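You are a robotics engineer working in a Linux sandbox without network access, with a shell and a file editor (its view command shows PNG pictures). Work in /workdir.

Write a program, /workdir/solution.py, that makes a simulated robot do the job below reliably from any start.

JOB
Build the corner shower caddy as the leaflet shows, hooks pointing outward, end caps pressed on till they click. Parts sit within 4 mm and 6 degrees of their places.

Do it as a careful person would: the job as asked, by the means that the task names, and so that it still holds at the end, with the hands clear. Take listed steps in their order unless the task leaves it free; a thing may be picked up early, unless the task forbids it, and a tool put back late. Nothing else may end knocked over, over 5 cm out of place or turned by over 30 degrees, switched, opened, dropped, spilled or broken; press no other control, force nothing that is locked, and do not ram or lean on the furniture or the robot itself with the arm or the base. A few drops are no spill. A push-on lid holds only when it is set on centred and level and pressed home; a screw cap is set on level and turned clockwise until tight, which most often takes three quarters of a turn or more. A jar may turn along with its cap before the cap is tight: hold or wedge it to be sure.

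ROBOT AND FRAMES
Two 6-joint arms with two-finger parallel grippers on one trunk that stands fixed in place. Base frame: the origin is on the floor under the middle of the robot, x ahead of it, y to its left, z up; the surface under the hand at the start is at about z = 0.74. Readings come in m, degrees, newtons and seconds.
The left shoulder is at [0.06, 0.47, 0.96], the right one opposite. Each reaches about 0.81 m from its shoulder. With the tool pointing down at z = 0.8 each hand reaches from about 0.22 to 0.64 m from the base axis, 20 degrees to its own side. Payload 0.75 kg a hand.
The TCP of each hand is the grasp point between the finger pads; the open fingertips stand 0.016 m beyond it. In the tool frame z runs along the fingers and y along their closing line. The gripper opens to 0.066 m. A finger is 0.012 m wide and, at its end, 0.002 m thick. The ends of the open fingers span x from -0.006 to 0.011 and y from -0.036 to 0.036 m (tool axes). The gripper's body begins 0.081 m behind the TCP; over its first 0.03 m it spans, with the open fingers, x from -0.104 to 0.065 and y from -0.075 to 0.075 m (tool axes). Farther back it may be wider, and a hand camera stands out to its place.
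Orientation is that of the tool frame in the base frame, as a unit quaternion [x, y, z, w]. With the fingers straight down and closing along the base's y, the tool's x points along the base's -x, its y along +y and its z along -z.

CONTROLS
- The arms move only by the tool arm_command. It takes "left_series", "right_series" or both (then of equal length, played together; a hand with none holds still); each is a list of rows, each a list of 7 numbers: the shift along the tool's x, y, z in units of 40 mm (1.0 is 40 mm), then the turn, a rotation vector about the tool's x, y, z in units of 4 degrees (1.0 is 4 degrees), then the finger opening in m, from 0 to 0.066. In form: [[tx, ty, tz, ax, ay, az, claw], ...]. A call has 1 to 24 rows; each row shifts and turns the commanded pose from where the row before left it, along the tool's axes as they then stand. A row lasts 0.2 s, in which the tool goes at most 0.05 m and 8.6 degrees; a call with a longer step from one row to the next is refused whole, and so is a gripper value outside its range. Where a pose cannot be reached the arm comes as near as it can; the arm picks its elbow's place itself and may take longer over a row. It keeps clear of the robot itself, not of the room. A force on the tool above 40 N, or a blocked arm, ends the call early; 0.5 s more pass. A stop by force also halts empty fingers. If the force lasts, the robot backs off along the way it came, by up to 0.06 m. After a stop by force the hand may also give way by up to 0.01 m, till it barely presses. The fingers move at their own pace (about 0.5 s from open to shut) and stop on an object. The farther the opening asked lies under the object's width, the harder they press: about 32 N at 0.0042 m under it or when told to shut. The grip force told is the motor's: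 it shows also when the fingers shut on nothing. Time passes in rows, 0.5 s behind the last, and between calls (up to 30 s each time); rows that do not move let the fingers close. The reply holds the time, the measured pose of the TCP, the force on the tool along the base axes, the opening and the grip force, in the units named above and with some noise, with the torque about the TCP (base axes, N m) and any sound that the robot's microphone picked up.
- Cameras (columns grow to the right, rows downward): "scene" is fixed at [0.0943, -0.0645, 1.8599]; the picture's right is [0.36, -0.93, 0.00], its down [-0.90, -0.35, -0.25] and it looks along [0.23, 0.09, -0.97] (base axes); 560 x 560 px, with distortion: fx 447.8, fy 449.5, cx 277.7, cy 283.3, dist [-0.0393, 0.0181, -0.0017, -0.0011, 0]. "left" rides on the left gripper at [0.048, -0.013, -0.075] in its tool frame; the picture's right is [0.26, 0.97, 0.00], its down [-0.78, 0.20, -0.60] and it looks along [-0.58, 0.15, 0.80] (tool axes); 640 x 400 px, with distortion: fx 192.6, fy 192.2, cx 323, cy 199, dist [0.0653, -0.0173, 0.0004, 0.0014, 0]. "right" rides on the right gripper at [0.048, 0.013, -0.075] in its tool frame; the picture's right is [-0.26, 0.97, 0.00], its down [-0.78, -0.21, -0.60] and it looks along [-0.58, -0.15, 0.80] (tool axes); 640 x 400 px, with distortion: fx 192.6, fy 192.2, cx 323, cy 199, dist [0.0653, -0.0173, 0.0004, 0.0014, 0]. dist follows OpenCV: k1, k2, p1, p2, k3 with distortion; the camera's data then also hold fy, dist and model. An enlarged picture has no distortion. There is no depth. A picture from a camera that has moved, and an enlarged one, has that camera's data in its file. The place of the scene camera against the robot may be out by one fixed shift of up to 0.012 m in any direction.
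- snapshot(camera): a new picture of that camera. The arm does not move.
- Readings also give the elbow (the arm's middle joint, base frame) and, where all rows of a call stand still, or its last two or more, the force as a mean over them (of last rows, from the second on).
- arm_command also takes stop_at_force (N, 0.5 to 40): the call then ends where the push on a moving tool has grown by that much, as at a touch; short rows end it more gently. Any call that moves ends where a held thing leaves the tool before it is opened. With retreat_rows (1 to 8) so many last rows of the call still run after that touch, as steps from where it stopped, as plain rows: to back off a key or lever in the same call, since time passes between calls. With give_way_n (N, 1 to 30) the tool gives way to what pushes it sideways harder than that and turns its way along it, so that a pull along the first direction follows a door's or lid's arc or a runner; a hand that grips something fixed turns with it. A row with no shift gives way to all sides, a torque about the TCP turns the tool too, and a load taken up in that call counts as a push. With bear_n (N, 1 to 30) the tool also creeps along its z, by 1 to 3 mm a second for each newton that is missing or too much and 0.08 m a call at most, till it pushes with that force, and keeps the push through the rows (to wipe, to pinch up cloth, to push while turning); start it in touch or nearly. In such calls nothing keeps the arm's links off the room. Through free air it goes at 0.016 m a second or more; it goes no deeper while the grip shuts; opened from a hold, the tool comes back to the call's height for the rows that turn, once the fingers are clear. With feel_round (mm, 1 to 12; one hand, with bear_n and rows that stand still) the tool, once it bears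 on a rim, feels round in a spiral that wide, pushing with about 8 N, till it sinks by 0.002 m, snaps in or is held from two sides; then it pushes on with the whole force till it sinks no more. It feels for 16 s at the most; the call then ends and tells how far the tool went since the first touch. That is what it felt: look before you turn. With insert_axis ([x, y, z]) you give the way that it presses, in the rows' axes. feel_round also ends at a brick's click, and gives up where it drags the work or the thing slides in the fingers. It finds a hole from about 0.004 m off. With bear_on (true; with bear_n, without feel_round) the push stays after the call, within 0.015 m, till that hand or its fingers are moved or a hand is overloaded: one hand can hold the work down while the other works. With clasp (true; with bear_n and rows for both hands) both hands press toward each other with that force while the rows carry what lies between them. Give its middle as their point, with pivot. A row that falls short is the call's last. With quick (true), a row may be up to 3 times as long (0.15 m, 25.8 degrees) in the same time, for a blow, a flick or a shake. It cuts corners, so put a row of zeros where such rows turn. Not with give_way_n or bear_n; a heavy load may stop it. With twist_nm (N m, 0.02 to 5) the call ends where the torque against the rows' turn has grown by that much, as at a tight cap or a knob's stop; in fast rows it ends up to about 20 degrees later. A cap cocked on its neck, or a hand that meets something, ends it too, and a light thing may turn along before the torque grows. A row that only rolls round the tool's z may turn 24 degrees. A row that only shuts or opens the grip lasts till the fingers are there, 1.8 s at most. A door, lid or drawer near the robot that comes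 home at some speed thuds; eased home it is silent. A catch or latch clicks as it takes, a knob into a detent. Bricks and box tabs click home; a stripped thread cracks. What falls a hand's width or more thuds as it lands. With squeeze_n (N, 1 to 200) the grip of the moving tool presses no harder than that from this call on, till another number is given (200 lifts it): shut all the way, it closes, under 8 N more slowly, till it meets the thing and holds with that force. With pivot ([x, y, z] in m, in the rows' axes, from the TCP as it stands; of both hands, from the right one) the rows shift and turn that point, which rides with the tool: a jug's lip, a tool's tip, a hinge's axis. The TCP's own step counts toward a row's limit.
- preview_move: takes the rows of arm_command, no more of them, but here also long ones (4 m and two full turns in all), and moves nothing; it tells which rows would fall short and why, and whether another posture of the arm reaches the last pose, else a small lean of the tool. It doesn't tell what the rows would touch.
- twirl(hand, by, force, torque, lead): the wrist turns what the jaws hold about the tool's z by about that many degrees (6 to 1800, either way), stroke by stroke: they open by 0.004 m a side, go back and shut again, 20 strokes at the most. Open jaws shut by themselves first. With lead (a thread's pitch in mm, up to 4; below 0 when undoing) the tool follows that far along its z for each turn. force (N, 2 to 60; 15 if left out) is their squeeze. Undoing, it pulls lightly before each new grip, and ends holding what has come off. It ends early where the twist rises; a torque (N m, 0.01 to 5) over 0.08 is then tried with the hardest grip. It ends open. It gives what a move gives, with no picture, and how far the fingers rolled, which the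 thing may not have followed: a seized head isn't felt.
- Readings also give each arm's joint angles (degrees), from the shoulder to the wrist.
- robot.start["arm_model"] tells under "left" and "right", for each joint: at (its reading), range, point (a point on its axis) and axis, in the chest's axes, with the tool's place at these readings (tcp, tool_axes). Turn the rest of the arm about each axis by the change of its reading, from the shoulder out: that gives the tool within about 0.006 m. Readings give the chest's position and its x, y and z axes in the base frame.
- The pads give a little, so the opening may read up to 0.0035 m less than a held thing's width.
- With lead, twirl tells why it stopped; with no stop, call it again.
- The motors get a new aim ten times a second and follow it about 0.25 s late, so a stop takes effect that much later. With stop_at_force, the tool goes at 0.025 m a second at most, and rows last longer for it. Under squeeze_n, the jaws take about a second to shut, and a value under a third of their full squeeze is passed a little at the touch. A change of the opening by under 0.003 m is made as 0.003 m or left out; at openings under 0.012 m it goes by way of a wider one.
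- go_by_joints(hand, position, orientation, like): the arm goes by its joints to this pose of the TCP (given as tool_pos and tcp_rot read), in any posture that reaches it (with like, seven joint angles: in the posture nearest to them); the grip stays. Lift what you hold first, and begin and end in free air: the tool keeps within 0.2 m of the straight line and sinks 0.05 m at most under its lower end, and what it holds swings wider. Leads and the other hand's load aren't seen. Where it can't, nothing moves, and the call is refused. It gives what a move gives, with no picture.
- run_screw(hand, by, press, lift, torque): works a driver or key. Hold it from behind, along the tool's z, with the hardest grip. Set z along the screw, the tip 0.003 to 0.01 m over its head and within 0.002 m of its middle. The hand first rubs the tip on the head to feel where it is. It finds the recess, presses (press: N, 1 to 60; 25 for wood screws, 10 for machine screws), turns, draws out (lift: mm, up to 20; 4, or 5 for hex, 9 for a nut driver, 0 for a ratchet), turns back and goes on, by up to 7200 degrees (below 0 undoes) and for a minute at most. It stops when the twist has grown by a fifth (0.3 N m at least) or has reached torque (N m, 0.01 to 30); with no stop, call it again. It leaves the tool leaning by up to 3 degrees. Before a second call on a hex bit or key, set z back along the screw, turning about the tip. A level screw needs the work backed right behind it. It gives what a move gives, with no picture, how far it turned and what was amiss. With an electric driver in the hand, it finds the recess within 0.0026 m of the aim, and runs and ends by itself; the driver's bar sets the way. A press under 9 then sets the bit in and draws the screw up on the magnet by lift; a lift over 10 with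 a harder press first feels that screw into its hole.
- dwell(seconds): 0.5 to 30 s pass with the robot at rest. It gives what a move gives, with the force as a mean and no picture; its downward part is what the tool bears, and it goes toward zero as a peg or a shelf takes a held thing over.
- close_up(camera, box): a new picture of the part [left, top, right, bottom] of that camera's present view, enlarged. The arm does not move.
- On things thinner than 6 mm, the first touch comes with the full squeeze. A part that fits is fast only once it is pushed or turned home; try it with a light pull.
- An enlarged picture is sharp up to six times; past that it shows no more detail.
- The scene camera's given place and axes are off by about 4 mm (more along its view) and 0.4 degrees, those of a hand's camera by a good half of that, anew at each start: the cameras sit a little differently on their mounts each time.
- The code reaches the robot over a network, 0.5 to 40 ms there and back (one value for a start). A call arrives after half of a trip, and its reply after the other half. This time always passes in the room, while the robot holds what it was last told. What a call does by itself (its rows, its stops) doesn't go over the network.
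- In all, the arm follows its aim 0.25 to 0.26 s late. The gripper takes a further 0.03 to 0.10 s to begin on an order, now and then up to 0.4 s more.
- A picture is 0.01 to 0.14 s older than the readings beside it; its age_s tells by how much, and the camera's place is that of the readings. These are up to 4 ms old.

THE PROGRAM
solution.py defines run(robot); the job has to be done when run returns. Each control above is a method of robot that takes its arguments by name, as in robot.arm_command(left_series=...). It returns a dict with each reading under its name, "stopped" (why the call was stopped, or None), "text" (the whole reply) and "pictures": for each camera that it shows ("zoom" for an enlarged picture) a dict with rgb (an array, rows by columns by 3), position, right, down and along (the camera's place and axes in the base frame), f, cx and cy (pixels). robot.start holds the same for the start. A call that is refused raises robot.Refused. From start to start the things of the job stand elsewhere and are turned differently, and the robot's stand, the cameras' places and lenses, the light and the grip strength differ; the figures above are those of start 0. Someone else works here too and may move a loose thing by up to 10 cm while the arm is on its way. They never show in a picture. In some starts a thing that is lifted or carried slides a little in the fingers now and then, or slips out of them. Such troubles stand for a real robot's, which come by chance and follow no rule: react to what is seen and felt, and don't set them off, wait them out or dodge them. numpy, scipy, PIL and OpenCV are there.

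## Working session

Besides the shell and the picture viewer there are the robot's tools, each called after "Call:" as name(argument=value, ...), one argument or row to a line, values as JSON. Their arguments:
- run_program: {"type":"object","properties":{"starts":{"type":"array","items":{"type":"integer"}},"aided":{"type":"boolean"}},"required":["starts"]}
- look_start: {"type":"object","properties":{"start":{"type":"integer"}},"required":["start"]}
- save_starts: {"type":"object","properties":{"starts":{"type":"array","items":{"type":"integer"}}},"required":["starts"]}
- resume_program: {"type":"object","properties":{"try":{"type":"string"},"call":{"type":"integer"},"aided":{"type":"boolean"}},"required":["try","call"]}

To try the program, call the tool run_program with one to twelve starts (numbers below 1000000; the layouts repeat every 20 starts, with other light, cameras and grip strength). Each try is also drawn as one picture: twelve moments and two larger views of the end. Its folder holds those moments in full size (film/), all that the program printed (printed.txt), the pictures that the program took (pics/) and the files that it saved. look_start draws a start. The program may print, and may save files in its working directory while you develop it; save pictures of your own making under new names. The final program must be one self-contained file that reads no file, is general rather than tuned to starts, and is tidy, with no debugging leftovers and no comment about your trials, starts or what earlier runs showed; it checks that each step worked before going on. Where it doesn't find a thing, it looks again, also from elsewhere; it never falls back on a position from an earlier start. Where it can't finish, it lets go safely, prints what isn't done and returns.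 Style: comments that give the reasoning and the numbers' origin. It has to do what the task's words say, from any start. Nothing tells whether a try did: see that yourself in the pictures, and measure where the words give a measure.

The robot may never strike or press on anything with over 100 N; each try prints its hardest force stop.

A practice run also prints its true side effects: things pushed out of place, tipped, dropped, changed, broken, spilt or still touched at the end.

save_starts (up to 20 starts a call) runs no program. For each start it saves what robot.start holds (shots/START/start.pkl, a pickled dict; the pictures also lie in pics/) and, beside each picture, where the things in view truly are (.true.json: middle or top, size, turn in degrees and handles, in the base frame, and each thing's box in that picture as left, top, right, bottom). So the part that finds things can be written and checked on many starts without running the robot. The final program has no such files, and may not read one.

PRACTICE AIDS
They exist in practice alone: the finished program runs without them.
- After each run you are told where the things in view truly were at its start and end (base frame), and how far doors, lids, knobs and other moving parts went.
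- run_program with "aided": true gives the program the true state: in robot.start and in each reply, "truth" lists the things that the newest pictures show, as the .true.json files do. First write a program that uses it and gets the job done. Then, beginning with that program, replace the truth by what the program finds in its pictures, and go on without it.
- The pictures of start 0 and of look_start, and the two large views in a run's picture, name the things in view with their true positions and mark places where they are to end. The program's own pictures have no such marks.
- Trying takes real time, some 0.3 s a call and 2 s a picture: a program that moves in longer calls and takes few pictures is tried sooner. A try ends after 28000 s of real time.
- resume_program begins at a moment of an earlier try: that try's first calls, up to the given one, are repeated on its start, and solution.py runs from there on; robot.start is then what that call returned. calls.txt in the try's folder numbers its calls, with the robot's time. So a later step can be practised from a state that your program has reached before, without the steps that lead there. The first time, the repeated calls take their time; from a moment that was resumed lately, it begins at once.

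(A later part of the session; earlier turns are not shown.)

```bash
cd /workdir && cp dev/s6_task.py /tmp/s6_bak.py && python3 - <<'E'
p='dev/s6_task.py';s=open(p).read()
def rep(a,b,n=1):
    global s
    assert s.count(a)>=1,a
    s=s.replace(a,b) if n==0 else s.replace(a,b,n)
def cut(a,b,new):
    global s
    i=s.index(a);j=s.index(b,i);s=s[:i]+new+s[j:]
cut('''        add(0, -3.7, 2, 90''','''    elif name == "brush pot"''','''        # By the upper part of its head, well clear of the post on which it stands.
        add(0, -3.7, 3.5, 90, 14, 28, 10, tilts=range(-30, 61, 10))
        for side in (1, -1):
            add(0, -3.7, 3.5, 90 - 90 * side, 22, 36, 10, tilts=range(0, 41, 10))
            add(-2 * side, -3.7, 1.5, 90 - 90 * side, 22, 36, 10, tilts=(45, 50, 60))
''')
rep("add(-fin, 0, 14, 0, 46","add(-fin, 0, 15, 0, 46")
rep("18, drop=5)","18, drop=6)")
cut('''# For pressing: the fingertips''','''def overlap''','''def pushes(thing):
    """Ways to press on a cap, its round top between the fingertips, or on a shelf beside its highest post."""
    if thing.name == "end cap":
        return [Hold(-9 * np.sin(tilt * DEG), 0, thing.height - 1 - tilt / 10, 0, tilt, 3, 8, (tilt / 10) ** 2)
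                for tilt in range(0, 41, 5)]
    post = np.array(max(POSTS, key=lambda post: thing.T[2, :2] @ post))
    return [Hold(*(post - 30 * unit(post)), TRAY_FLOOR + 2, heading, tilt, 0, 0, (tilt / 20) ** 2)
            for heading in range(0, 360, 30) for tilt in range(0, 41, 10)]


''')
cut('''        self.thing, self.clicked = None, False''','''class Handler''','''        self.thing, self.done = None, False

    @property
    def T(self):
        return self.on.thing.T @ self.local if self.on else self.local


''')
rep("def effort(arm, T, opening, obstacles):","def effort(arm, T, opening, obstacles):")
rep('''        return np.inf if gap < 1.8 else 12 / gap''','''        # A plan keeps a little room in hand, since a thing never sits in the fingers quite as planned.
        if gap < (1 if arm.held else 1.8):
            return np.inf
        return 12 / gap''')
rep('''        if ease < 1 or arm.ease(lifted(T, 45)) < -5:''','''        if ease < (-2 if arm.held else 1) or arm.ease(lifted(T, 45)) < (-8 if arm.held else -5):''')
rep('''            if bench.agreement(views, [thing]) > 0.62:''','''            if bench.agreement(views, [thing]) > (0.56 if thing in bench.trays else 0.62):''')
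rep("< arm.width < hold.width + 3:","< arm.width < hold.width + 0.8:")
cut('''    def lower(self''','''    def deliver''','''    @staticmethod
    def lower(arm, T, point, start, end):
        """Lower a point of the tool between two heights over its place at T, till something bears it.
        The joints give, so a few millimetres of lag are a few newtons. Returns the height reached."""
        height = reached = start
        while height > end:
            entered = height < start - 5
            step = min(5.5 if entered else 3, height - end)
            arm.follow([arm.joints_for(lifted(T, height - share * step)) for share in (0.7, 1)])
            height -= step
            reached = arm.miss(T, point)[2]
            dev.note('    lower', height, arm.miss(T, point), arm.reply[arm.side + '_wrist_force'])  #D
            if reached - height > (4 if entered else 2.8):
                break
        return reached

    def coax(self, arm, T, shelf):
        """Let a hook down into its socket. The shelf tips under a third of a newton there, far less than
        the arm can feel. So the wrist goes round in small circles, which find the hole and keep the pin
        from binding, and the shelf is watched. Returns whether it stayed level."""
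        angles = np.linspace(0, 4 * np.pi, 13)
        circles = np.pad(np.c_[np.cos(angles), np.sin(angles)], ((0, 1), (3, 1)))
        height = HOOK_PIN + 1
        for goal in (10, 5, 0):
            for radius in (0.25, 0.5):  # degrees: 1 and 2 mm at the fingertips
                heights = np.maximum(goal, height - 0.6 * np.arange(len(circles)))
                arm.follow([arm.joints_for(lifted(T, up)) for up in heights] + radius * circles)
                height = goal
                shelf.loosen(spread(0.3, 1.5, 2.5, 0.3))
                views = self.bench.inspect(shelf, self.bench.arms, others=self.bench.group(self.bench.base))
                dev.look(self.bench, views, shelf, 'coax')  #D
                dev.note('    coax', goal, radius, arm.miss(T, arm.load_point), tilt_of(shelf.T))  #D
                if tilt_of(shelf.T) < 1.3 and self.bench.agreement(views, [shelf]) > 0.6:
                    break
            else:
                return False
        return True

    def insert(self, arm, T, place):
        if arm.held in self.bench.hooks:
            return self.coax(arm, T, place.on.thing)
        # A cap stops 2 mm short, on its catch.
        return self.lower(arm, T, arm.load_point, place.depth + 3, place.drop or -2) < place.drop + 3.5

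''')
cut('''                # A cap stops 2 mm short, on its catch.
                if self.lower''','''                    return
                arm.settle(arm.tool_for(over), arm.load_point, fresh=False)''','''                if self.insert(arm, arm.tool_for(place.T @ turned), place):
''')
rep("*(Place(bench.hooks, hook_shelf, socket, HOOK_PIN) for socket in SOCKETS),",
    "# A hook's weight draws its head to the outer side of the socket.\n            *(Place(bench.hooks, hook_shelf, socket @ shift(0, -1.1), HOOK_PIN) for socket in SOCKETS),")
cut('''        if bench.agreement(views, caddy) < 0.5:
            if len(caddy)''','''            if len(caddy) == 1:''','''        if max(bench.agreement(views, caddy), bench.agreement(views, [base])) < 0.5:
''')
rep("            self.site.thing = base\n","            self.site.thing, self.site.done = base, True\n")
cut('''            self.stand_by(bench.other(arm), place.T[:3, 3])
            self.pick(thing, *plan)''','''    def recover''','''            if self.from_the_middle()[0] is not arm:
                self.stand_by(bench.other(arm), place.T[:3, 3])
            self.pick(thing, *plan)
            arm.slide(lifted(arm.hand.T, 25), 6)
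        thing, arm.snaps = arm.held, 0
        self.stand_by(bench.other(arm), place.T[:3, 3])
        self.deliver(arm, place)
        if thing in bench.caps:
            self.press(arm, range(6, 23, 4))  # at more than that, the pads slide down the cap
        place.thing, place.done = thing, arm.snaps > 0 or thing not in bench.caps
        self.let_go(arm, place.on.thing)
        if thing in bench.hooks:
            self.check(place.on)
        self.check(place)

    def press_home(self, place):
        """Press from above on a cap that has not yet clicked, or on a shelf that has cocked on its posts."""
        bench, thing = self.bench, place.thing
        dev.note('PRESS HOME', thing.name)  #D
        plan = self.choose(thing, thing.T, thing.T, bench.arms, pushes(thing))
        if not plan:
            raise Mishap(f"there is no way to press on the {thing.name}")
        arm, hold, _ = plan
        self.stand_by(bench.other(arm), place.T[:3, 3])
        arm.snaps = 0
        self.approach(thing, *plan)
        if thing in bench.caps:
            self.press(arm, range(8, 41, 4))
        else:
            T = place.T @ hold.tool
            self.lower(arm, T, PINCH[:3, 3], arm.miss(T, PINCH[:3, 3])[2], -5)
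        arm.relax()
        arm.slide(lifted(arm.hand.T, overlap(thing, arm.hand.T) + 20))
        self.check(place)
        place.done = arm.snaps > 0 or thing not in bench.caps
        if not place.done:
            raise Mishap("an end cap does not click")

    def check(self, place):
        """See that a thing sits right. Hooks lean by 4 degrees of themselves."""
        bench, thing = self.bench, place.thing
        seated = min((place.T @ turned for turned in thing.likenesses), key=lambda T: abs(yaw_of(inv(T) @ thing.T)))
        bench.base.loosen(spread(1, 0, 0, 0.5))
        for doubt in (spread(1, 2, 1.5, 2), spread(4, 8, 6, 6)):
            thing.put(place.on.thing, seated, doubt)
            views = bench.inspect(thing, bench.arms, others=bench.group(bench.base))
            dev.look(bench, views, thing, 'check')  #D
            if bench.agreement(views, [thing]) > 0.58:
                break
        else:
            bench.lose(thing)
        off = deviation(thing, thing.T, place.T)
        dev.note('  CHECK', thing.name, off)  #D
        if not thing.known or np.any(off > [3, 3, 2 if thing in bench.trays else 5.3, 5]):
            # A shelf that has only cocked is first pressed home. All else is fitted afresh.
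            if not (place.done and thing.known and thing in bench.trays and off[0] < 8):
                place.thing = None
            place.done = False
            raise Mishap(f"the {thing.name} does not sit right")

    def from_the_middle(self):
        """Both arms, the one nearer to the caddy first."""
        return sorted(self.bench.arms, key=lambda arm: length(arm.hand.T[:2, 3] - self.bench.base.T[:2, 3]))

    def review(self):
        """Look the caddy over from both sides, and look closer at what seems to have left its place."""
        bench = self.bench
        dev.note('REVIEW')  #D
        for arm in self.from_the_middle():
            self.stand_by(arm, np.mean([thing.T[:3, 3] for thing in bench.group(bench.base)], 0) + 0.03 * UP)
        bench.base.loosen(spread(3, 0, 0, 1.5) * (1 + self.setbacks) ** 1.5)
        views = self.check_base()
        # The shelves come first, as they carry or hide most of the rest.
        for place in sorted(self.places, key=lambda place: place.thing not in bench.trays):
            if place.done and place.thing.rides_on(bench.base) and place.on.done:
                share, count = bench.support(views, [place.thing])
                dev.note('   review', place.thing.name, share, count)  #D
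                if count[0] > 30 and share[0] < 0.5:
                    self.check(place)

''')
rep('''    def let_go(self, arm):
        """Open as wide as there is room, and draw the fingers up clear of the thing."""
        thing, arm.held = arm.held, None
        thing.put(None, thing.T, spread(2, 2, 2, 3))''','''    def let_go(self, arm, on=None):
        """Open as wide as there is room, and draw the fingers up clear of the thing."""
        thing, arm.held = arm.held, None
        thing.put(on, thing.T, spread(2, 2, 2, 3))''')
rep("            self.click(place)","            self.press_home(place)")
open(p,'w').write(s)
p='dev/s5_world.py';s=open(p).read()
rep('''        self.legs, self.holders = self.long_legs + self.short_legs, [self.board, self.rack]
''','''        self.legs, self.holders = self.long_legs + self.short_legs, [self.board, self.rack]
        self.trays = [self.base, self.hook_shelf, self.soap_shelf]
''')
open(p,'w').write(s)
E
cat dev/wrapper.py; cat dev/harness.py
```

```text
import os,sys
os.environ['OMP_NUM_THREADS']=os.environ['OPENBLAS_NUM_THREADS']='1'
sys.path.insert(0,'/workdir/dev')
import harness
def run(robot):
    import cv2;cv2.setNumThreads(1)
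    text=open('/workdir/dev/frozen.py').read();open('source.py','w').write(text)
    m=harness.load(text);m.dev.open('.');m.print=lambda *a:m.dev.note('PRINT',*a) if a[0]!='Mishap:' else 0;m.dev.truth=harness.truth_of(int(os.getcwd().split('start')[-1].split('_')[0]))
    try:
        if robot.start.get('t',1)>0:
            path=open('/workdir/dev/resume.txt').read().strip();n=int(os.path.basename(path)[:4]);R=harness.Recorder(robot,m.dev,n)
            R.start=harness.pickle.load(open('/workdir/shots/0/start.pkl','rb'))
            bench,fitter=m.dev.unsnap(path,R)
            if os.path.exists('/workdir/dev/hook.py'): exec(open('/workdir/dev/hook.py').read(),dict(m.__dict__,bench=bench,fitter=fitter,m=m))
            elif 'mishap' in path:
                try: fitter.recover()
                except m.Mishap as e: m.dev.note('MISHAP in first recover',e);fitter.recover()
            fitter.build();fitter.leave()
        else: m.run(harness.Recorder(robot,m.dev))
    finally: m.dev.note('END; waited',m.dev.wait)
"""Development support: logging, overlays, snapshots, replay."""
import pickle,os,time,json,io,glob,sys
import numpy as np,cv2
np.set_printoptions(precision=2,suppress=True,linewidth=200,legacy='1.25')
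PARTS=['s1_geom','s2_parts','s3_vision','s4_arm','s5_world','s6_task']
def source(folder='/workdir/dev'): return ''.join(open(f'{folder}/{p}.py').read() for p in PARTS)
def load(text=None):
    import types
    m=types.ModuleType('caddy');sys.modules['caddy']=m;m.dev=Dev(m)
    text=text or source();name='/tmp/caddy_%d.py'%os.getpid();open(name,'w').write(text);exec(compile(text,name,'exec'),m.__dict__);return m
class Recorder:
    def __init__(s,robot,dev,n=0):
        s.robot=robot;s.dev=dev;s.start=robot.start;s.Refused=robot.Refused;s.n=n;s.f=open('calls.pkl','wb');s.keep('start',{},robot.start);dev.robot=s
    def keep(s,name,kw,r):
        r=dict(r);r['pictures']={k:{a:b for a,b in p.items() if a!='rgb'} for k,p in (r.get('pictures') or {}).items()}
        if r.get('truth'): s.dev.truth=r['truth']
        pickle.dump((s.n,name,kw,r),s.f);s.f.flush()
    def __getattr__(s,name):
        def call(**kw):
            s.n+=1;t=time.time();r=getattr(s.robot,name)(**kw);s.dev.wait+=time.time()-t;s.keep(name,kw,r)
            odd=[l for l in r['text'].split('\n') if l and not l.startswith(('t:','left_','right_','chest','left joints','right joints')) and name=='arm_command']
            if odd: s.dev.note('  TEXT',odd)
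            return r
        return call
def calls(run):
    f=open(run+'/calls.pkl','rb');out=[]
    try:
        while 1: out.append(pickle.load(f))
    except Exception: pass
    files=sorted((f for f in glob.glob(run+'/pics/*.png')),key=lambda f:int(f.split('/')[-1].split('_')[0]))
    for c in out:
        for k,p in c[3]['pictures'].items():
            f=[f for f in files[:3] if f.endswith(k+'.png')]
            if f: p['file']=f[0];files.remove(f[0])
    return out
def with_rgb(run,c):
    r=dict(c[3]);r['pictures']={k:dict(p,rgb=cv2.imread(p['file'])[...,::-1]) for k,p in r['pictures'].items()};return r
class Replay:
    class Refused(Exception): pass
    def __init__(s,run,dev,n=0):
        s.run=run;s.calls=calls(run);s.start=with_rgb(run,s.calls[0]) if s.calls[0][0]==0 else None;s.i=[c[0] for c in s.calls].index(n);s.n=n;dev.robot=s;s.dev=dev
    def arm_command(s,**kw):
        while s.i+1<len(s.calls) and s.calls[s.i+1][1]=='arm_command': s.i+=1
        s.n=s.calls[s.i][0];return [c for c in s.calls[:s.i+1] if c[1] in('arm_command','start')][-1][3]
    def picture(s,**kw):
        s.i+=1
        while s.calls[s.i][1]=='arm_command': s.i+=1
        s.n=s.calls[s.i][0];r=with_rgb(s.run,s.calls[s.i]);s.dev.truth=r.get('truth') or s.dev.truth;return r
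    snapshot=close_up=picture
OFF={'base':(0,-2,13),'hook shelf':(0,-6,10),'soap shelf':(0,-1.5,10),'hook':(0,-13,-11),'long leg':(0,0,62),'short leg':(0,0,47),'drip pan':(0,0,11),'soap pan':(0,0,10),'drain grid':(0,0,12.5),'soap':(0,0,10),'brush pot':(0,0,35)}
TRUE={'base':'caddy base','hook':'flannel hook','soap':'rose soap'}
def truth_of(st):
    D={}
    for c in('scene','left','right'):
        for t in json.load(open(f'/workdir/shots/{st%20}/pics/000_{c}.true.json'))['things']: D[tuple(t['centre'])]=t
    return list(D.values())
def sheet(ims,out,cols):
    h=max(i.shape[0] for i in ims);w=max(i.shape[1] for i in ims);W=np.zeros((h*((len(ims)+cols-1)//cols),w*cols,3),'u1')
    for k,i in enumerate(ims): W[h*(k//cols):h*(k//cols)+i.shape[0],w*(k%cols):w*(k%cols)+i.shape[1]]=i
    cv2.imwrite(out,W[...,::-1],[cv2.IMWRITE_JPEG_QUALITY,92] if out.endswith('jpg') else [])
class Dev:
    def __init__(s,m): s.m=m;s.out='.';s.f=None;s.robot=None;s.t0=time.time();s.truth=None;s.wait=0;s.quiet=False
    def open(s,out):
        s.out=out;os.makedirs(out+'/v',exist_ok=True);s.f=open(out+'/log.txt','w')
    def note(s,*a):
        if not s.quiet: print('%3d %4.0f'%(s.robot.n if s.robot else 0,time.time()-s.t0),*[round(x,2) if isinstance(x,float) else x for x in a],file=s.f,flush=True)
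    def draw(s,view,wanted,bench):
        im=np.clip(view.rgb*(125/max(40,np.percentile(view.rgb,80))),0,255).astype('u1')
        L=s.m.Lines(*bench.sights([view],wanted)[0],spacing=5)
        if len(L.points):
            L.measure(5);ok=np.any((np.abs(L.places)<1.2+.00025*view.f/L.points[:,2:])&(L.weights>.25),1)
            for u,o in zip(L.pixels,ok): cv2.circle(im,tuple(int(round(x*8)) for x in u),5,(0,255,0) if o else (255,0,0),-1,cv2.LINE_AA,3)
        return im
    def show(s,views,wanted,bench,tag):
        for k,v in enumerate(views):
            im=s.draw(v,wanted,bench);cv2.putText(im,f'{s.robot.n} {tag}',(4,394),0,.5,(255,255,0));sheet([im],f'{s.out}/v/{s.robot.n:04d}{"abcd"[k]}_{tag.replace(" ","_")}.jpg',1)
    def look(s,bench,views,thing,tag):
        s.show(views,bench.known(),bench,tag+' '+thing.name);rest=[t for t in bench.known() if t is not thing]
        s.note('  look',tag,thing.name,np.array([bench.agreement([v],[thing]) for v in views]),'rest',np.array([bench.agreement([v],rest) for v in views]));s.compare(bench,[thing])
    def compare(s,bench,things=None):
        m=s.m
        for t in things or bench.known():
            if t.name not in OFF or not s.truth: continue
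            c=m.apply(t.T,np.array(OFF[t.name])*1e-3);same=[x for x in s.truth if x['name']==TRUE.get(t.name,t.name)]
            if not same: continue
            x=min(same,key=lambda x:m.length(c-x['centre']))
            s.note('  truth',t.name,(c-x['centre'])*1e3,'yaw',float(m.wrap(m.yaw_of(t.T)-x['yaw'],t.period or 1e-9)),'tilt',float(m.tilt_of(t.T)),x.get('tilt'))
    def snap(s,bench,tag,extra=None):
        m=s.m;solids={id(x):(i,k) for i,t in enumerate(bench.things) for k,x in enumerate(t.solids)}
        class P(pickle.Pickler):
            def persistent_id(p,o):
                if o is bench.robot: return 'robot'
                if isinstance(o,m.View): o.cache.clear()
                if isinstance(o,m.Solid): return solids.get(id(o))
        with open(f'{s.out}/v/{s.robot.n:04d}_{tag.replace(" ","_")}.pkl','wb') as f: P(f).dump((bench,extra))
    def unsnap(s,path,robot):
        class Fake: start=pickle.load(open('/workdir/shots/0/start.pkl','rb'))
        fresh=s.m.Bench(Fake)
        class U(pickle.Unpickler):
            def persistent_load(u,i): return robot if i=='robot' else fresh.things[i[0]].solids[min(i[1],len(fresh.things[i[0]].solids)-1)]
        bench,extra=U(open(path,'rb')).load()
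        for a,b in zip(bench.things,fresh.things):
            for k,v in b.__dict__.items():
                if k not in a.__dict__ or k in('solids','cloud','holds'): setattr(a,k,v)
        return bench,extra
```

```bash
cd /workdir && grep -E "FIT hook|MISHAP" runs/021_start1/log.txt | head -8; cat > dev/oldfix.py <<'E'
bench.trays=[bench.base,bench.hook_shelf,bench.soap_shelf]
fresh=Fitter(bench)
for p,q in zip([fitter.site]+fitter.places,[fresh.site]+fresh.places):
    p.done=p.thing is not None and (p.clicked or p.thing.name!='end cap')
    if p.on: p.local,p.drop=q.local,q.drop
    if p.thing and p.on: p.thing.put(p.on.thing,p.thing.T,spread(.3,.3,.3,.3))
E
cat > dev/hook.py <<'E'
exec(open('/workdir/dev/oldfix.py').read())
p=fitter.due();p.thing=[h for h in bench.hooks if h.parent is not bench.hook_shelf][0];p.done=True;p.thing.put(bench.hook_shelf,p.T,spread(2,2,2,3))
fitter.places=fitter.places[:8]
try: fitter.recover()
except Mishap as e: m.dev.note('MISHAP',e);fitter.recover()
E
echo /workdir/runs/021_start0/v/0351_mishap.pkl > dev/resume.txt; python3 build.py
```

```text
258  406 FIT hook shelf
294  452 FIT hook
323  492 FIT hook
355  539 MISHAP the hook does not sit right
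360  555 MISHAP the base is not where it should be
363  568 MISHAP the base is not where it should be
365  581 MISHAP the base is not where it should be
367  593 MISHAP the base is not where it should be
```

Call:
resume_program(
  try="021_start0",
  call=351,
  aided=true,
)

```text
start 0: the program ran to its end; ended at 751 s after 105 calls; force stops 0; side effects: none; picture: runs/022_start0/film.png
truly, at the start (base frame, m): caddy base middle [0.503, -0.004, 0.753], turned -91.0 degrees; hook shelf middle [0.46, 0.277, 0.75], turned -91.0 degrees; soap shelf middle [0.468, -0.336, 0.75], turned -93.0 degrees; long leg middle [0.32, 0.445, 0.812], turned -93.0 degrees; short leg middle [0.317, 0.395, 0.797], turned -93.0 degrees; long leg middle [0.311, 0.295, 0.812], turned -93.0 degrees; short leg middle [0.314, 0.345, 0.797], turned -93.0 degrees; long leg middle [0.308, 0.246, 0.812], turned -93.0 degrees; short leg middle [0.305, 0.196, 0.797], turned -93.0 degrees; flannel hook middle [0.289, -0.371, 0.777], turned -95.0 degrees; flannel hook middle [0.283, -0.43, 0.777], turned -95.0 degrees; drip pan middle [0.329, 0.098, 0.751], turned -6.0 degrees; soap pan middle [0.286, -0.013, 0.75], turned 5.0 degrees; drain grid middle [0.338, -0.107, 0.752], turned 17.0 degrees; rose soap middle [0.274, -0.19, 0.75], turned 5.0 degrees; brush pot middle [0.322, -0.279, 0.775], turned -80.0 degrees
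truly, at the end (base frame, m): caddy base middle [0.388, 0.005, 0.753], turned -90.0 degrees; hook shelf middle [0.384, 0.005, 0.86], turned -90.0 degrees; soap shelf middle [0.468, -0.336, 0.75], turned -93.0 degrees; long leg middle [0.354, -0.097, 0.812], turned -71.0 degrees; short leg middle [0.316, 0.396, 0.797], turned -94.0 degrees; long leg middle [0.356, 0.108, 0.812], turned -73.0 degrees; short leg middle [0.313, 0.346, 0.797], turned -94.0 degrees; long leg middle [0.457, 0.004, 0.812], turned 165.0 degrees; short leg middle [0.457, 0.004, 0.905], turned -17.0 degrees; flannel hook middle [0.288, 0.064, 0.859], turned -107.0 degrees; flannel hook middle [0.287, -0.053, 0.859], turned -73.0 degrees; drip pan middle [0.36, 0.005, 0.757], turned -90.0 degrees; soap pan middle [0.513, -0.183, 0.75], turned -30.0 degrees; drain grid middle [0.459, -0.505, 0.752], turned -62.0 degrees; rose soap middle [0.274, -0.19, 0.75], turned 5.0 degrees; brush pot middle [0.322, -0.279, 0.775], turned -80.0 degrees
```

```bash
cd /workdir && ./lg.sh 022_start0 0 420 | grep -v truth | head -70
```

```text
352 2 REVIEW
356 13 look check base [0.54 0.73] rest [0.37 0.32]
358 23 look check hook shelf [0.93 0.92] rest [0.7 0.62]
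358 23 CHECK hook shelf [ 3.07 9.09 11.37 1.16]
358 23 MISHAP the hook shelf does not sit right
359 25 REVIEW
361 35 look check base [0.44 0.33] rest [0.84 0.89]
361 35 PRESS HOME hook shelf
361 36 choose hook shelf 2.41 ('left', (0, 37, 30, 10))
363 41 look pick hook shelf [0.84] rest [0.78]
369 45 lower 14.48 [-4.29 -1.73 13.24] [-11.4, 13.5, 0.6]
370 47 lower 11.48 [-3.94 -2.17 13.3 ] [-2.0, 1.0, 4.8]
371 48 lower 5.98 [-2.99 -4.76 13.29] [0.9, -2.6, 9.9]
375 54 look check hook shelf [0.85 0.92] rest [0.75 0.72]
375 54 CHECK hook shelf [ 2.53 8.68 11.34 1.63]
375 54 MISHAP the hook shelf does not sit right
376 55 REVIEW
379 65 look check base [0.35 0.4 ] rest [0.84 0.89]
379 65 FIT hook shelf
379 65 choose hook shelf 2.27 ('left', (-55, 32, 45, 10))
381 70 look pick hook shelf [0.88] rest [0.75]
385 73 at grasp [0.3 0.62 1.16]
386 74 width 2.4 3.1 [0.14 0.45 1.06] 32.1
390 82 look hover hook shelf [0.89 0.88] rest [0.35 0.8 ]
390 82 hover [ 1.85 15.27 1.1 1.11] grip [ 0.55 1.17 0.54 -1.15 0.14 -0.68] width 2.4
398 92 look hover hook shelf [0.89 0.89] rest [0.4 0.82]
398 92 hover [1.45 0.32 0.18 0.14] grip [ 0.53 1.17 0.61 -0.93 0.13 -0.7 ] width 2.4
403 99 lower 24.0 [ 0.02 0.06 25.58] [0.8, -1.9, 2.5]
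404 100 lower 21.0 [ 0.58 -0.44 21.79] [1.4, -1.6, 3.7]
405 101 lower 15.5 [-0.05 0.35 17.2 ] [1.3, -2.7, 2.8]
406 102 lower 10.0 [ 0.37 -0.43 10.94] [1.1, -2.9, 2.7]
407 103 lower 4.5 [ 1.22 -0.84 5.11] [0.4, -1.7, 3.0]
408 105 lower -1.0 [ 0.4 -0.23 0.31] [0.4, 0.1, 3.0]
409 106 lower -2.0 [ 0.83 -0.71 0.51] [0.9, -1.6, 5.6]
414 111 look check hook shelf [0.85 0.89] rest [0.66 0.79]
414 111 CHECK hook shelf [0.66 0.03 0.21 0.04]
414 111 FIT short leg
414 112 choose short leg 3.42 ('left', (0, 0, 0, 20))
416 116 look pick short leg [0.93] rest [0.74]
```

```bash
cd /workdir && ls runs/022_start0/v | grep jpg | head -20; python3 mont.py /tmp/m.png 2 1 runs/022_start0/v/0361[ab]*.jpg runs/022_start0/v/0363a*.jpg runs/022_start0/v/0390a*.jpg
```

```text
0356a_check_base.jpg
0356b_check_base.jpg
0358a_check_hook_shelf.jpg
0358b_check_hook_shelf.jpg
0361a_check_base.jpg
0361b_check_base.jpg
0363a_pick_hook_shelf.jpg
0375a_check_hook_shelf.jpg
0375b_check_hook_shelf.jpg
0379a_check_base.jpg
0379b_check_base.jpg
0381a_pick_hook_shelf.jpg
0390a_hover_hook_shelf.jpg
0390b_hover_hook_shelf.jpg
0398a_hover_hook_shelf.jpg
0398b_hover_hook_shelf.jpg
0414a_check_hook_shelf.jpg
0414b_check_hook_shelf.jpg
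0416a_pick_short_leg.jpg
0429a_hover_short_leg.jpg
```

View /tmp/m.png

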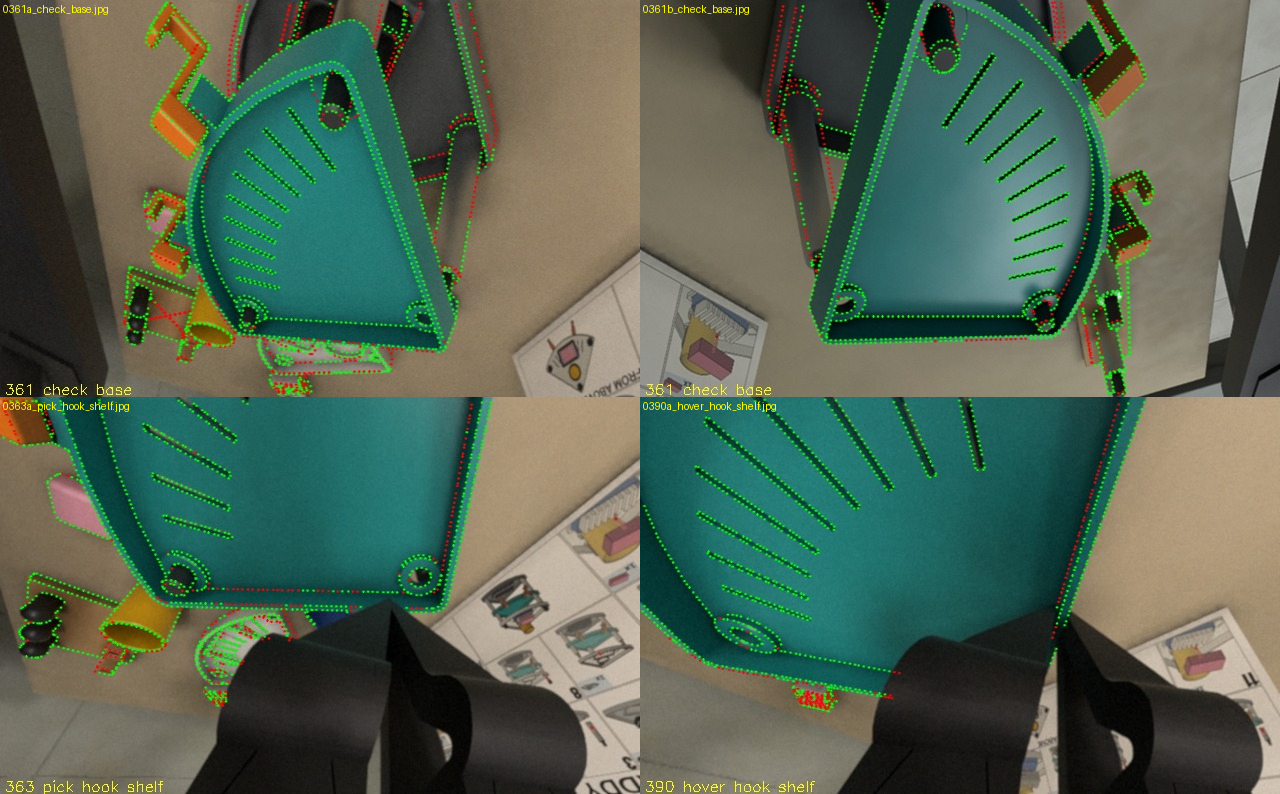

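```bash
cd /workdir && cat > dev/hook.py <<'E'
exec(open('/workdir/dev/oldfix.py').read())
fitter.places=fitter.places[:7]
orig=Fitter.coax
offs=[(0,0),(0,0),(1.5,0),(-1.5,0),(0,1.5),(0,-1.5),(0,0),(0,2.5),(0,0)]
def coax(self,arm,T,shelf):
    p=fitter.due()
    while offs:
        o=offs.pop(0)
        arm.settle(arm.tool_for(lifted(p.T@shift(*o),17)),arm.load_point,fresh=False)
        bench.inspect(arm.held,bench.arms,others=bench.group(bench.base))
        m.dev.note('TRIAL',o,to_vector(inv(p.T)@arm.held.T)/spread(1,1,1,1),tilt_of(shelf.T))
        r=orig(self,arm,arm.tool_for(p.T@shift(*o)),shelf)
        m.dev.note('RESULT',r,to_vector(inv(p.T)@arm.held.T)/spread(1,1,1,1))
        arm.slide(lifted(T,17),4)
        shelf.put(bench.base,fitter.places[4].T,spread(1,1,1,1));arm.grip.loosen(IN_GRIP/2)
        bench.inspect(shelf,bench.arms,others=bench.group(bench.base))
    arm.settle(arm.tool_for(lifted(p.T,17)),arm.load_point,fresh=False)
    return orig(self,arm,arm.tool_for(p.T),shelf)
Fitter.coax=coax
E
echo /workdir/runs/021_start1/v/0323_step.pkl > dev/resume.txt; python3 build.py
```

```text
(no output)
```

Call:
resume_program(
  try="021_start1",
  call=323,
  aided=true,
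)

```text
start 1: the program ran to its end; ended at 1254 s after 430 calls; force stops 0; side effects: none; picture: runs/023_start1/film.png
truly, at the start (base frame, m): caddy base middle [0.604, -0.019, 0.753], turned -102.0 degrees; hook shelf middle [0.618, 0.31, 0.75], turned -91.0 degrees; soap shelf middle [0.628, -0.339, 0.75], turned -99.0 degrees; long leg middle [0.424, 0.401, 0.812], turned -100.0 degrees; short leg middle [0.416, 0.352, 0.797], turned -100.0 degrees; long leg middle [0.399, 0.253, 0.812], turned -100.0 degrees; short leg middle [0.408, 0.302, 0.797], turned -100.0 degrees; long leg middle [0.391, 0.204, 0.812], turned -100.0 degrees; short leg middle [0.383, 0.155, 0.797], turned -100.0 degrees; flannel hook middle [0.423, -0.44, 0.777], turned -100.0 degrees; flannel hook middle [0.412, -0.499, 0.777], turned -100.0 degrees; drip pan middle [0.402, 0.06, 0.751], turned -8.0 degrees; soap pan middle [0.383, -0.031, 0.75], turned 5.0 degrees; drain grid middle [0.365, -0.112, 0.752], turned 7.0 degrees; rose soap middle [0.427, -0.198, 0.75], turned 9.0 degrees; brush pot middle [0.472, -0.292, 0.775], turned -104.0 degrees
truly, at the end (base frame, m): caddy base middle [0.419, -0.024, 0.753], turned -91.0 degrees; hook shelf middle [0.414, -0.024, 0.86], turned -90.0 degrees; soap shelf middle [0.628, -0.339, 0.75], turned -99.0 degrees; long leg middle [0.384, -0.126, 0.812], turned -69.0 degrees; short leg middle [0.416, 0.352, 0.797], turned -100.0 degrees; long leg middle [0.386, 0.079, 0.812], turned -60.0 degrees; short leg middle [0.407, 0.303, 0.797], turned -100.0 degrees; long leg middle [0.488, -0.025, 0.812], turned 146.0 degrees; short leg middle [0.382, 0.155, 0.797], turned -100.0 degrees; flannel hook middle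 [0.319, 0.036, 0.859], turned -107.0 degrees; flannel hook middle [0.318, -0.083, 0.865], turned -73.0 degrees; drip pan middle [0.391, -0.024, 0.757], turned -91.0 degrees; soap pan middle [0.427, -0.613, 0.75], turned -89.0 degrees; drain grid middle [0.481, -0.201, 0.752], turned 90.0 degrees; rose soap middle [0.397, -0.252, 0.75], turned -29.0 degrees; brush pot middle [0.472, -0.292, 0.775], turned -104.0 degrees
```

```bash
cd /workdir && ./lg.sh 023_start1 | grep -E "TRIAL|RESULT|MISHAP|CHECK| coax [0-9]|width|PRINT" | head -90
```

```text
330 7 width 12.8 14 [ 0.31 -0.02 0.33] 30.6
335 16 hover [ 5.45 16.66 5.73 0.43] grip [ 1.91 0.02 4.11 -0.81 -4.45 -0.68] width 12.8
340 21 hover [ 0.47 19.29 0.24 0.26] grip [ 2. 0.04 3.93 -0.71 -4.4 -1.19] width 12.8
343 24 hover [0.49 0.02 0.13 0.08] grip [ 1.98 0.09 3.77 -0.73 -4.38 -1.18] width 12.8
346 27 TRIAL (0, 0) [ 0.32 0.26 17.43 0.1 0.15 -0.01] 0.05
349 34 coax 10 0.25 [-1.16 -0.65 7.78] 0.03
352 43 coax 5 0.25 [-0.89 -0.36 2.95] 0.06
355 52 coax 0 0.25 [-1.13 -0.15 -1.95] 2.41
358 59 coax 0 0.5 [-1.5 -1.08 -3.07] 3.62
358 59 RESULT False [ 0.03 0.49 0.05 -3.7 0.62 0.09]
364 68 TRIAL (0, 0) [-0.49 -0.29 16.26 -0.15 -0.13 -0.21] 0.02
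367 75 coax 10 0.25 [-1.03 -1.48 5.97] 0.3
370 83 coax 5 0.25 [-0.84 0.01 2.39] 0.04
373 91 coax 0 0.25 [-0.76 -0.48 -2.19] 2.8
376 99 coax 0 0.5 [-1.92 -1.11 -2.4 ] 3.19
376 99 RESULT False [-0.16 0.5 0.21 -3.34 0.5 0.11]
381 106 MISHAP the right arm stopped in row 6 (right hand): the held thing left the tool; the commanded pose is now the measured one
425 167 MISHAP cannot find the hook
471 246 MISHAP cannot find the hook
516 318 MISHAP cannot find the hook
562 387 MISHAP cannot find the hook
608 473 MISHAP cannot find the hook
656 559 MISHAP cannot find the hook
703 643 MISHAP cannot find the hook
751 723 MISHAP cannot find the hook
753 725 PRINT Not done: hook
```

```bash
cd /workdir && grep -H "left the" runs/*/log.txt | grep MISHAP | cut -c1-150; cat > dev/slips.py <<'E'
import sys,glob,pickle,numpy as np
np.set_printoptions(precision=3,suppress=True)
for d in sorted(glob.glob('/workdir/runs/'+sys.argv[1]+'/calls.pkl')):
    f=open(d,'rb');C=[]
    try:
        while 1:C.append(pickle.load(f))
    except Exception: pass
    for i,c in enumerate(C):
        if c[3].get('stopped'):
            side=list(c[2])[0].split('_')[0];print(d.split('/')[-2],c[0],c[3]['stopped'][:70],len(c[2][side+'_series']),[l for l in c[3]['text'].split('\n') if 'heard' in l])
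            for k in [k for k in C[:i+1] if side+'_series' in k[2]][-3:]: print('   ',k[0],k[3]['t'],np.array(k[3][side+'_tool_pos']),k[3][side+'_grip_width'])
E
python3 dev/slips.py "02*"
```

```text
runs/020_start1/log.txt: 46   68 MISHAP the right arm was stopped: stopped in row 6 (right hand): the held thing left the tool; the commanded pose is 
runs/021_start2/log.txt:297  450 MISHAP the left arm stopped in row 6 (left hand): the held thing left the tool; the commanded pose is now the measure
runs/023_start1/log.txt:381  106 MISHAP the right arm stopped in row 6 (right hand): the held thing left the tool; the commanded pose is now the measu
020_start1 46 stopped in row 6 (right hand): the held thing left the tool; the comma 12 []
    44 63.4 [ 0.426 -0.204  0.765] 0.054
    45 65.1 [ 0.427 -0.203  0.765] 0.0388
    46 67.4 [ 0.41  -0.232  0.798] 0.0
021_start2 297 stopped in row 6 (left hand): the held thing left the tool; the comman 6 []
    295 500.7 [0.488 0.321 0.762] 0.0183
    296 501.8 [0.488 0.321 0.762] 0.0024
    297 504.1 [0.485 0.322 0.785] 0.0
021_start5 361 stopped in row 6 (right hand): the force on the tool passed its limit  6 []
    358 604.1 [ 0.344 -0.24   0.818] 0.0154
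    360 606.4 [ 0.343 -0.239  0.79 ] 0.0154
    361 608.2 [ 0.345 -0.237  0.785] 0.0156
023_start1 381 stopped in row 6 (right hand): the held thing left the tool; the comma 6 []
    377 606.6 [ 0.329 -0.08   0.911] 0.0128
    380 609.2 [ 0.331 -0.081  0.914] 0.0128
    381 611.3 [ 0.33  -0.081  0.914] 0.0
```

```bash
cd /workdir && rm dev/hook.py && python3 - <<'E'
p='dev/wrapper.py';s=open(p).read()
s=s.replace("        else: m.run(harness.Recorder(robot,m.dev))","""        else:
            m.START=int(os.getcwd().split('start')[-1].split('_')[0])
            if os.path.exists('/workdir/dev/patch.py'): exec(open('/workdir/dev/patch.py').read(),m.__dict__)
            m.run(harness.Recorder(robot,m.dev))""")
open(p,'w').write(s)
E
cat > dev/patch.py <<'E'
def run(robot):
    b=Bench(robot);f=Fitter(b);b.survey();f.choose_site();rng=np.random.default_rng(START)
    for thing in (b.long_legs[START%3],b.hooks[START%2],b.caps[START%3],b.short_legs[START%3],b.pot,b.grid,b.hooks[1-START%2],b.caps[(START+1)%3]):
        try:
            plan=f.choose(thing,thing.T,thing.T,b.arms);arm=plan[0];b.retire(b.other(arm));home=thing.T
            f.pick(thing,*plan);h=rng.uniform(18,45);o=rng.normal(0,2.5,2)
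            arm.slide(shift(*o)@lifted(arm.hand.T,h),6);arm.held=None;b.lose(thing);arm.set_fingers(arm.width+(30 if thing in b.legs else 6));arm.slide(lifted(arm.hand.T,60))
            a,view=b.glance(np.r_[home[:2,3],TABLE_Z])
            near=b.close_up(a,home[None,:3,3]*[1,1,0]+[0,0,.75],105)
            T=[t for t in robot.snapshot(camera=a.side)['truth'] if thing.name.split()[-1] in t['name'] and (t.get('tilt') or 0)>4]
            dev.note('DROP',thing.name,round(h),o,home[:3,3],[(np.array(t['centre'])-home[:3,3],t.get('tilt')) for t in T])
            dev.snap(b,'drop',([view,near],thing,home));dev.show([near],[],b,'drop '+thing.name)
        except Mishap as e:
            dev.note('MISHAP',e);arm.held=None;arm.set_fingers(50);arm.slide(lifted(arm.hand.T,60))
E
python3 build.py
```

```text
(no output)
```

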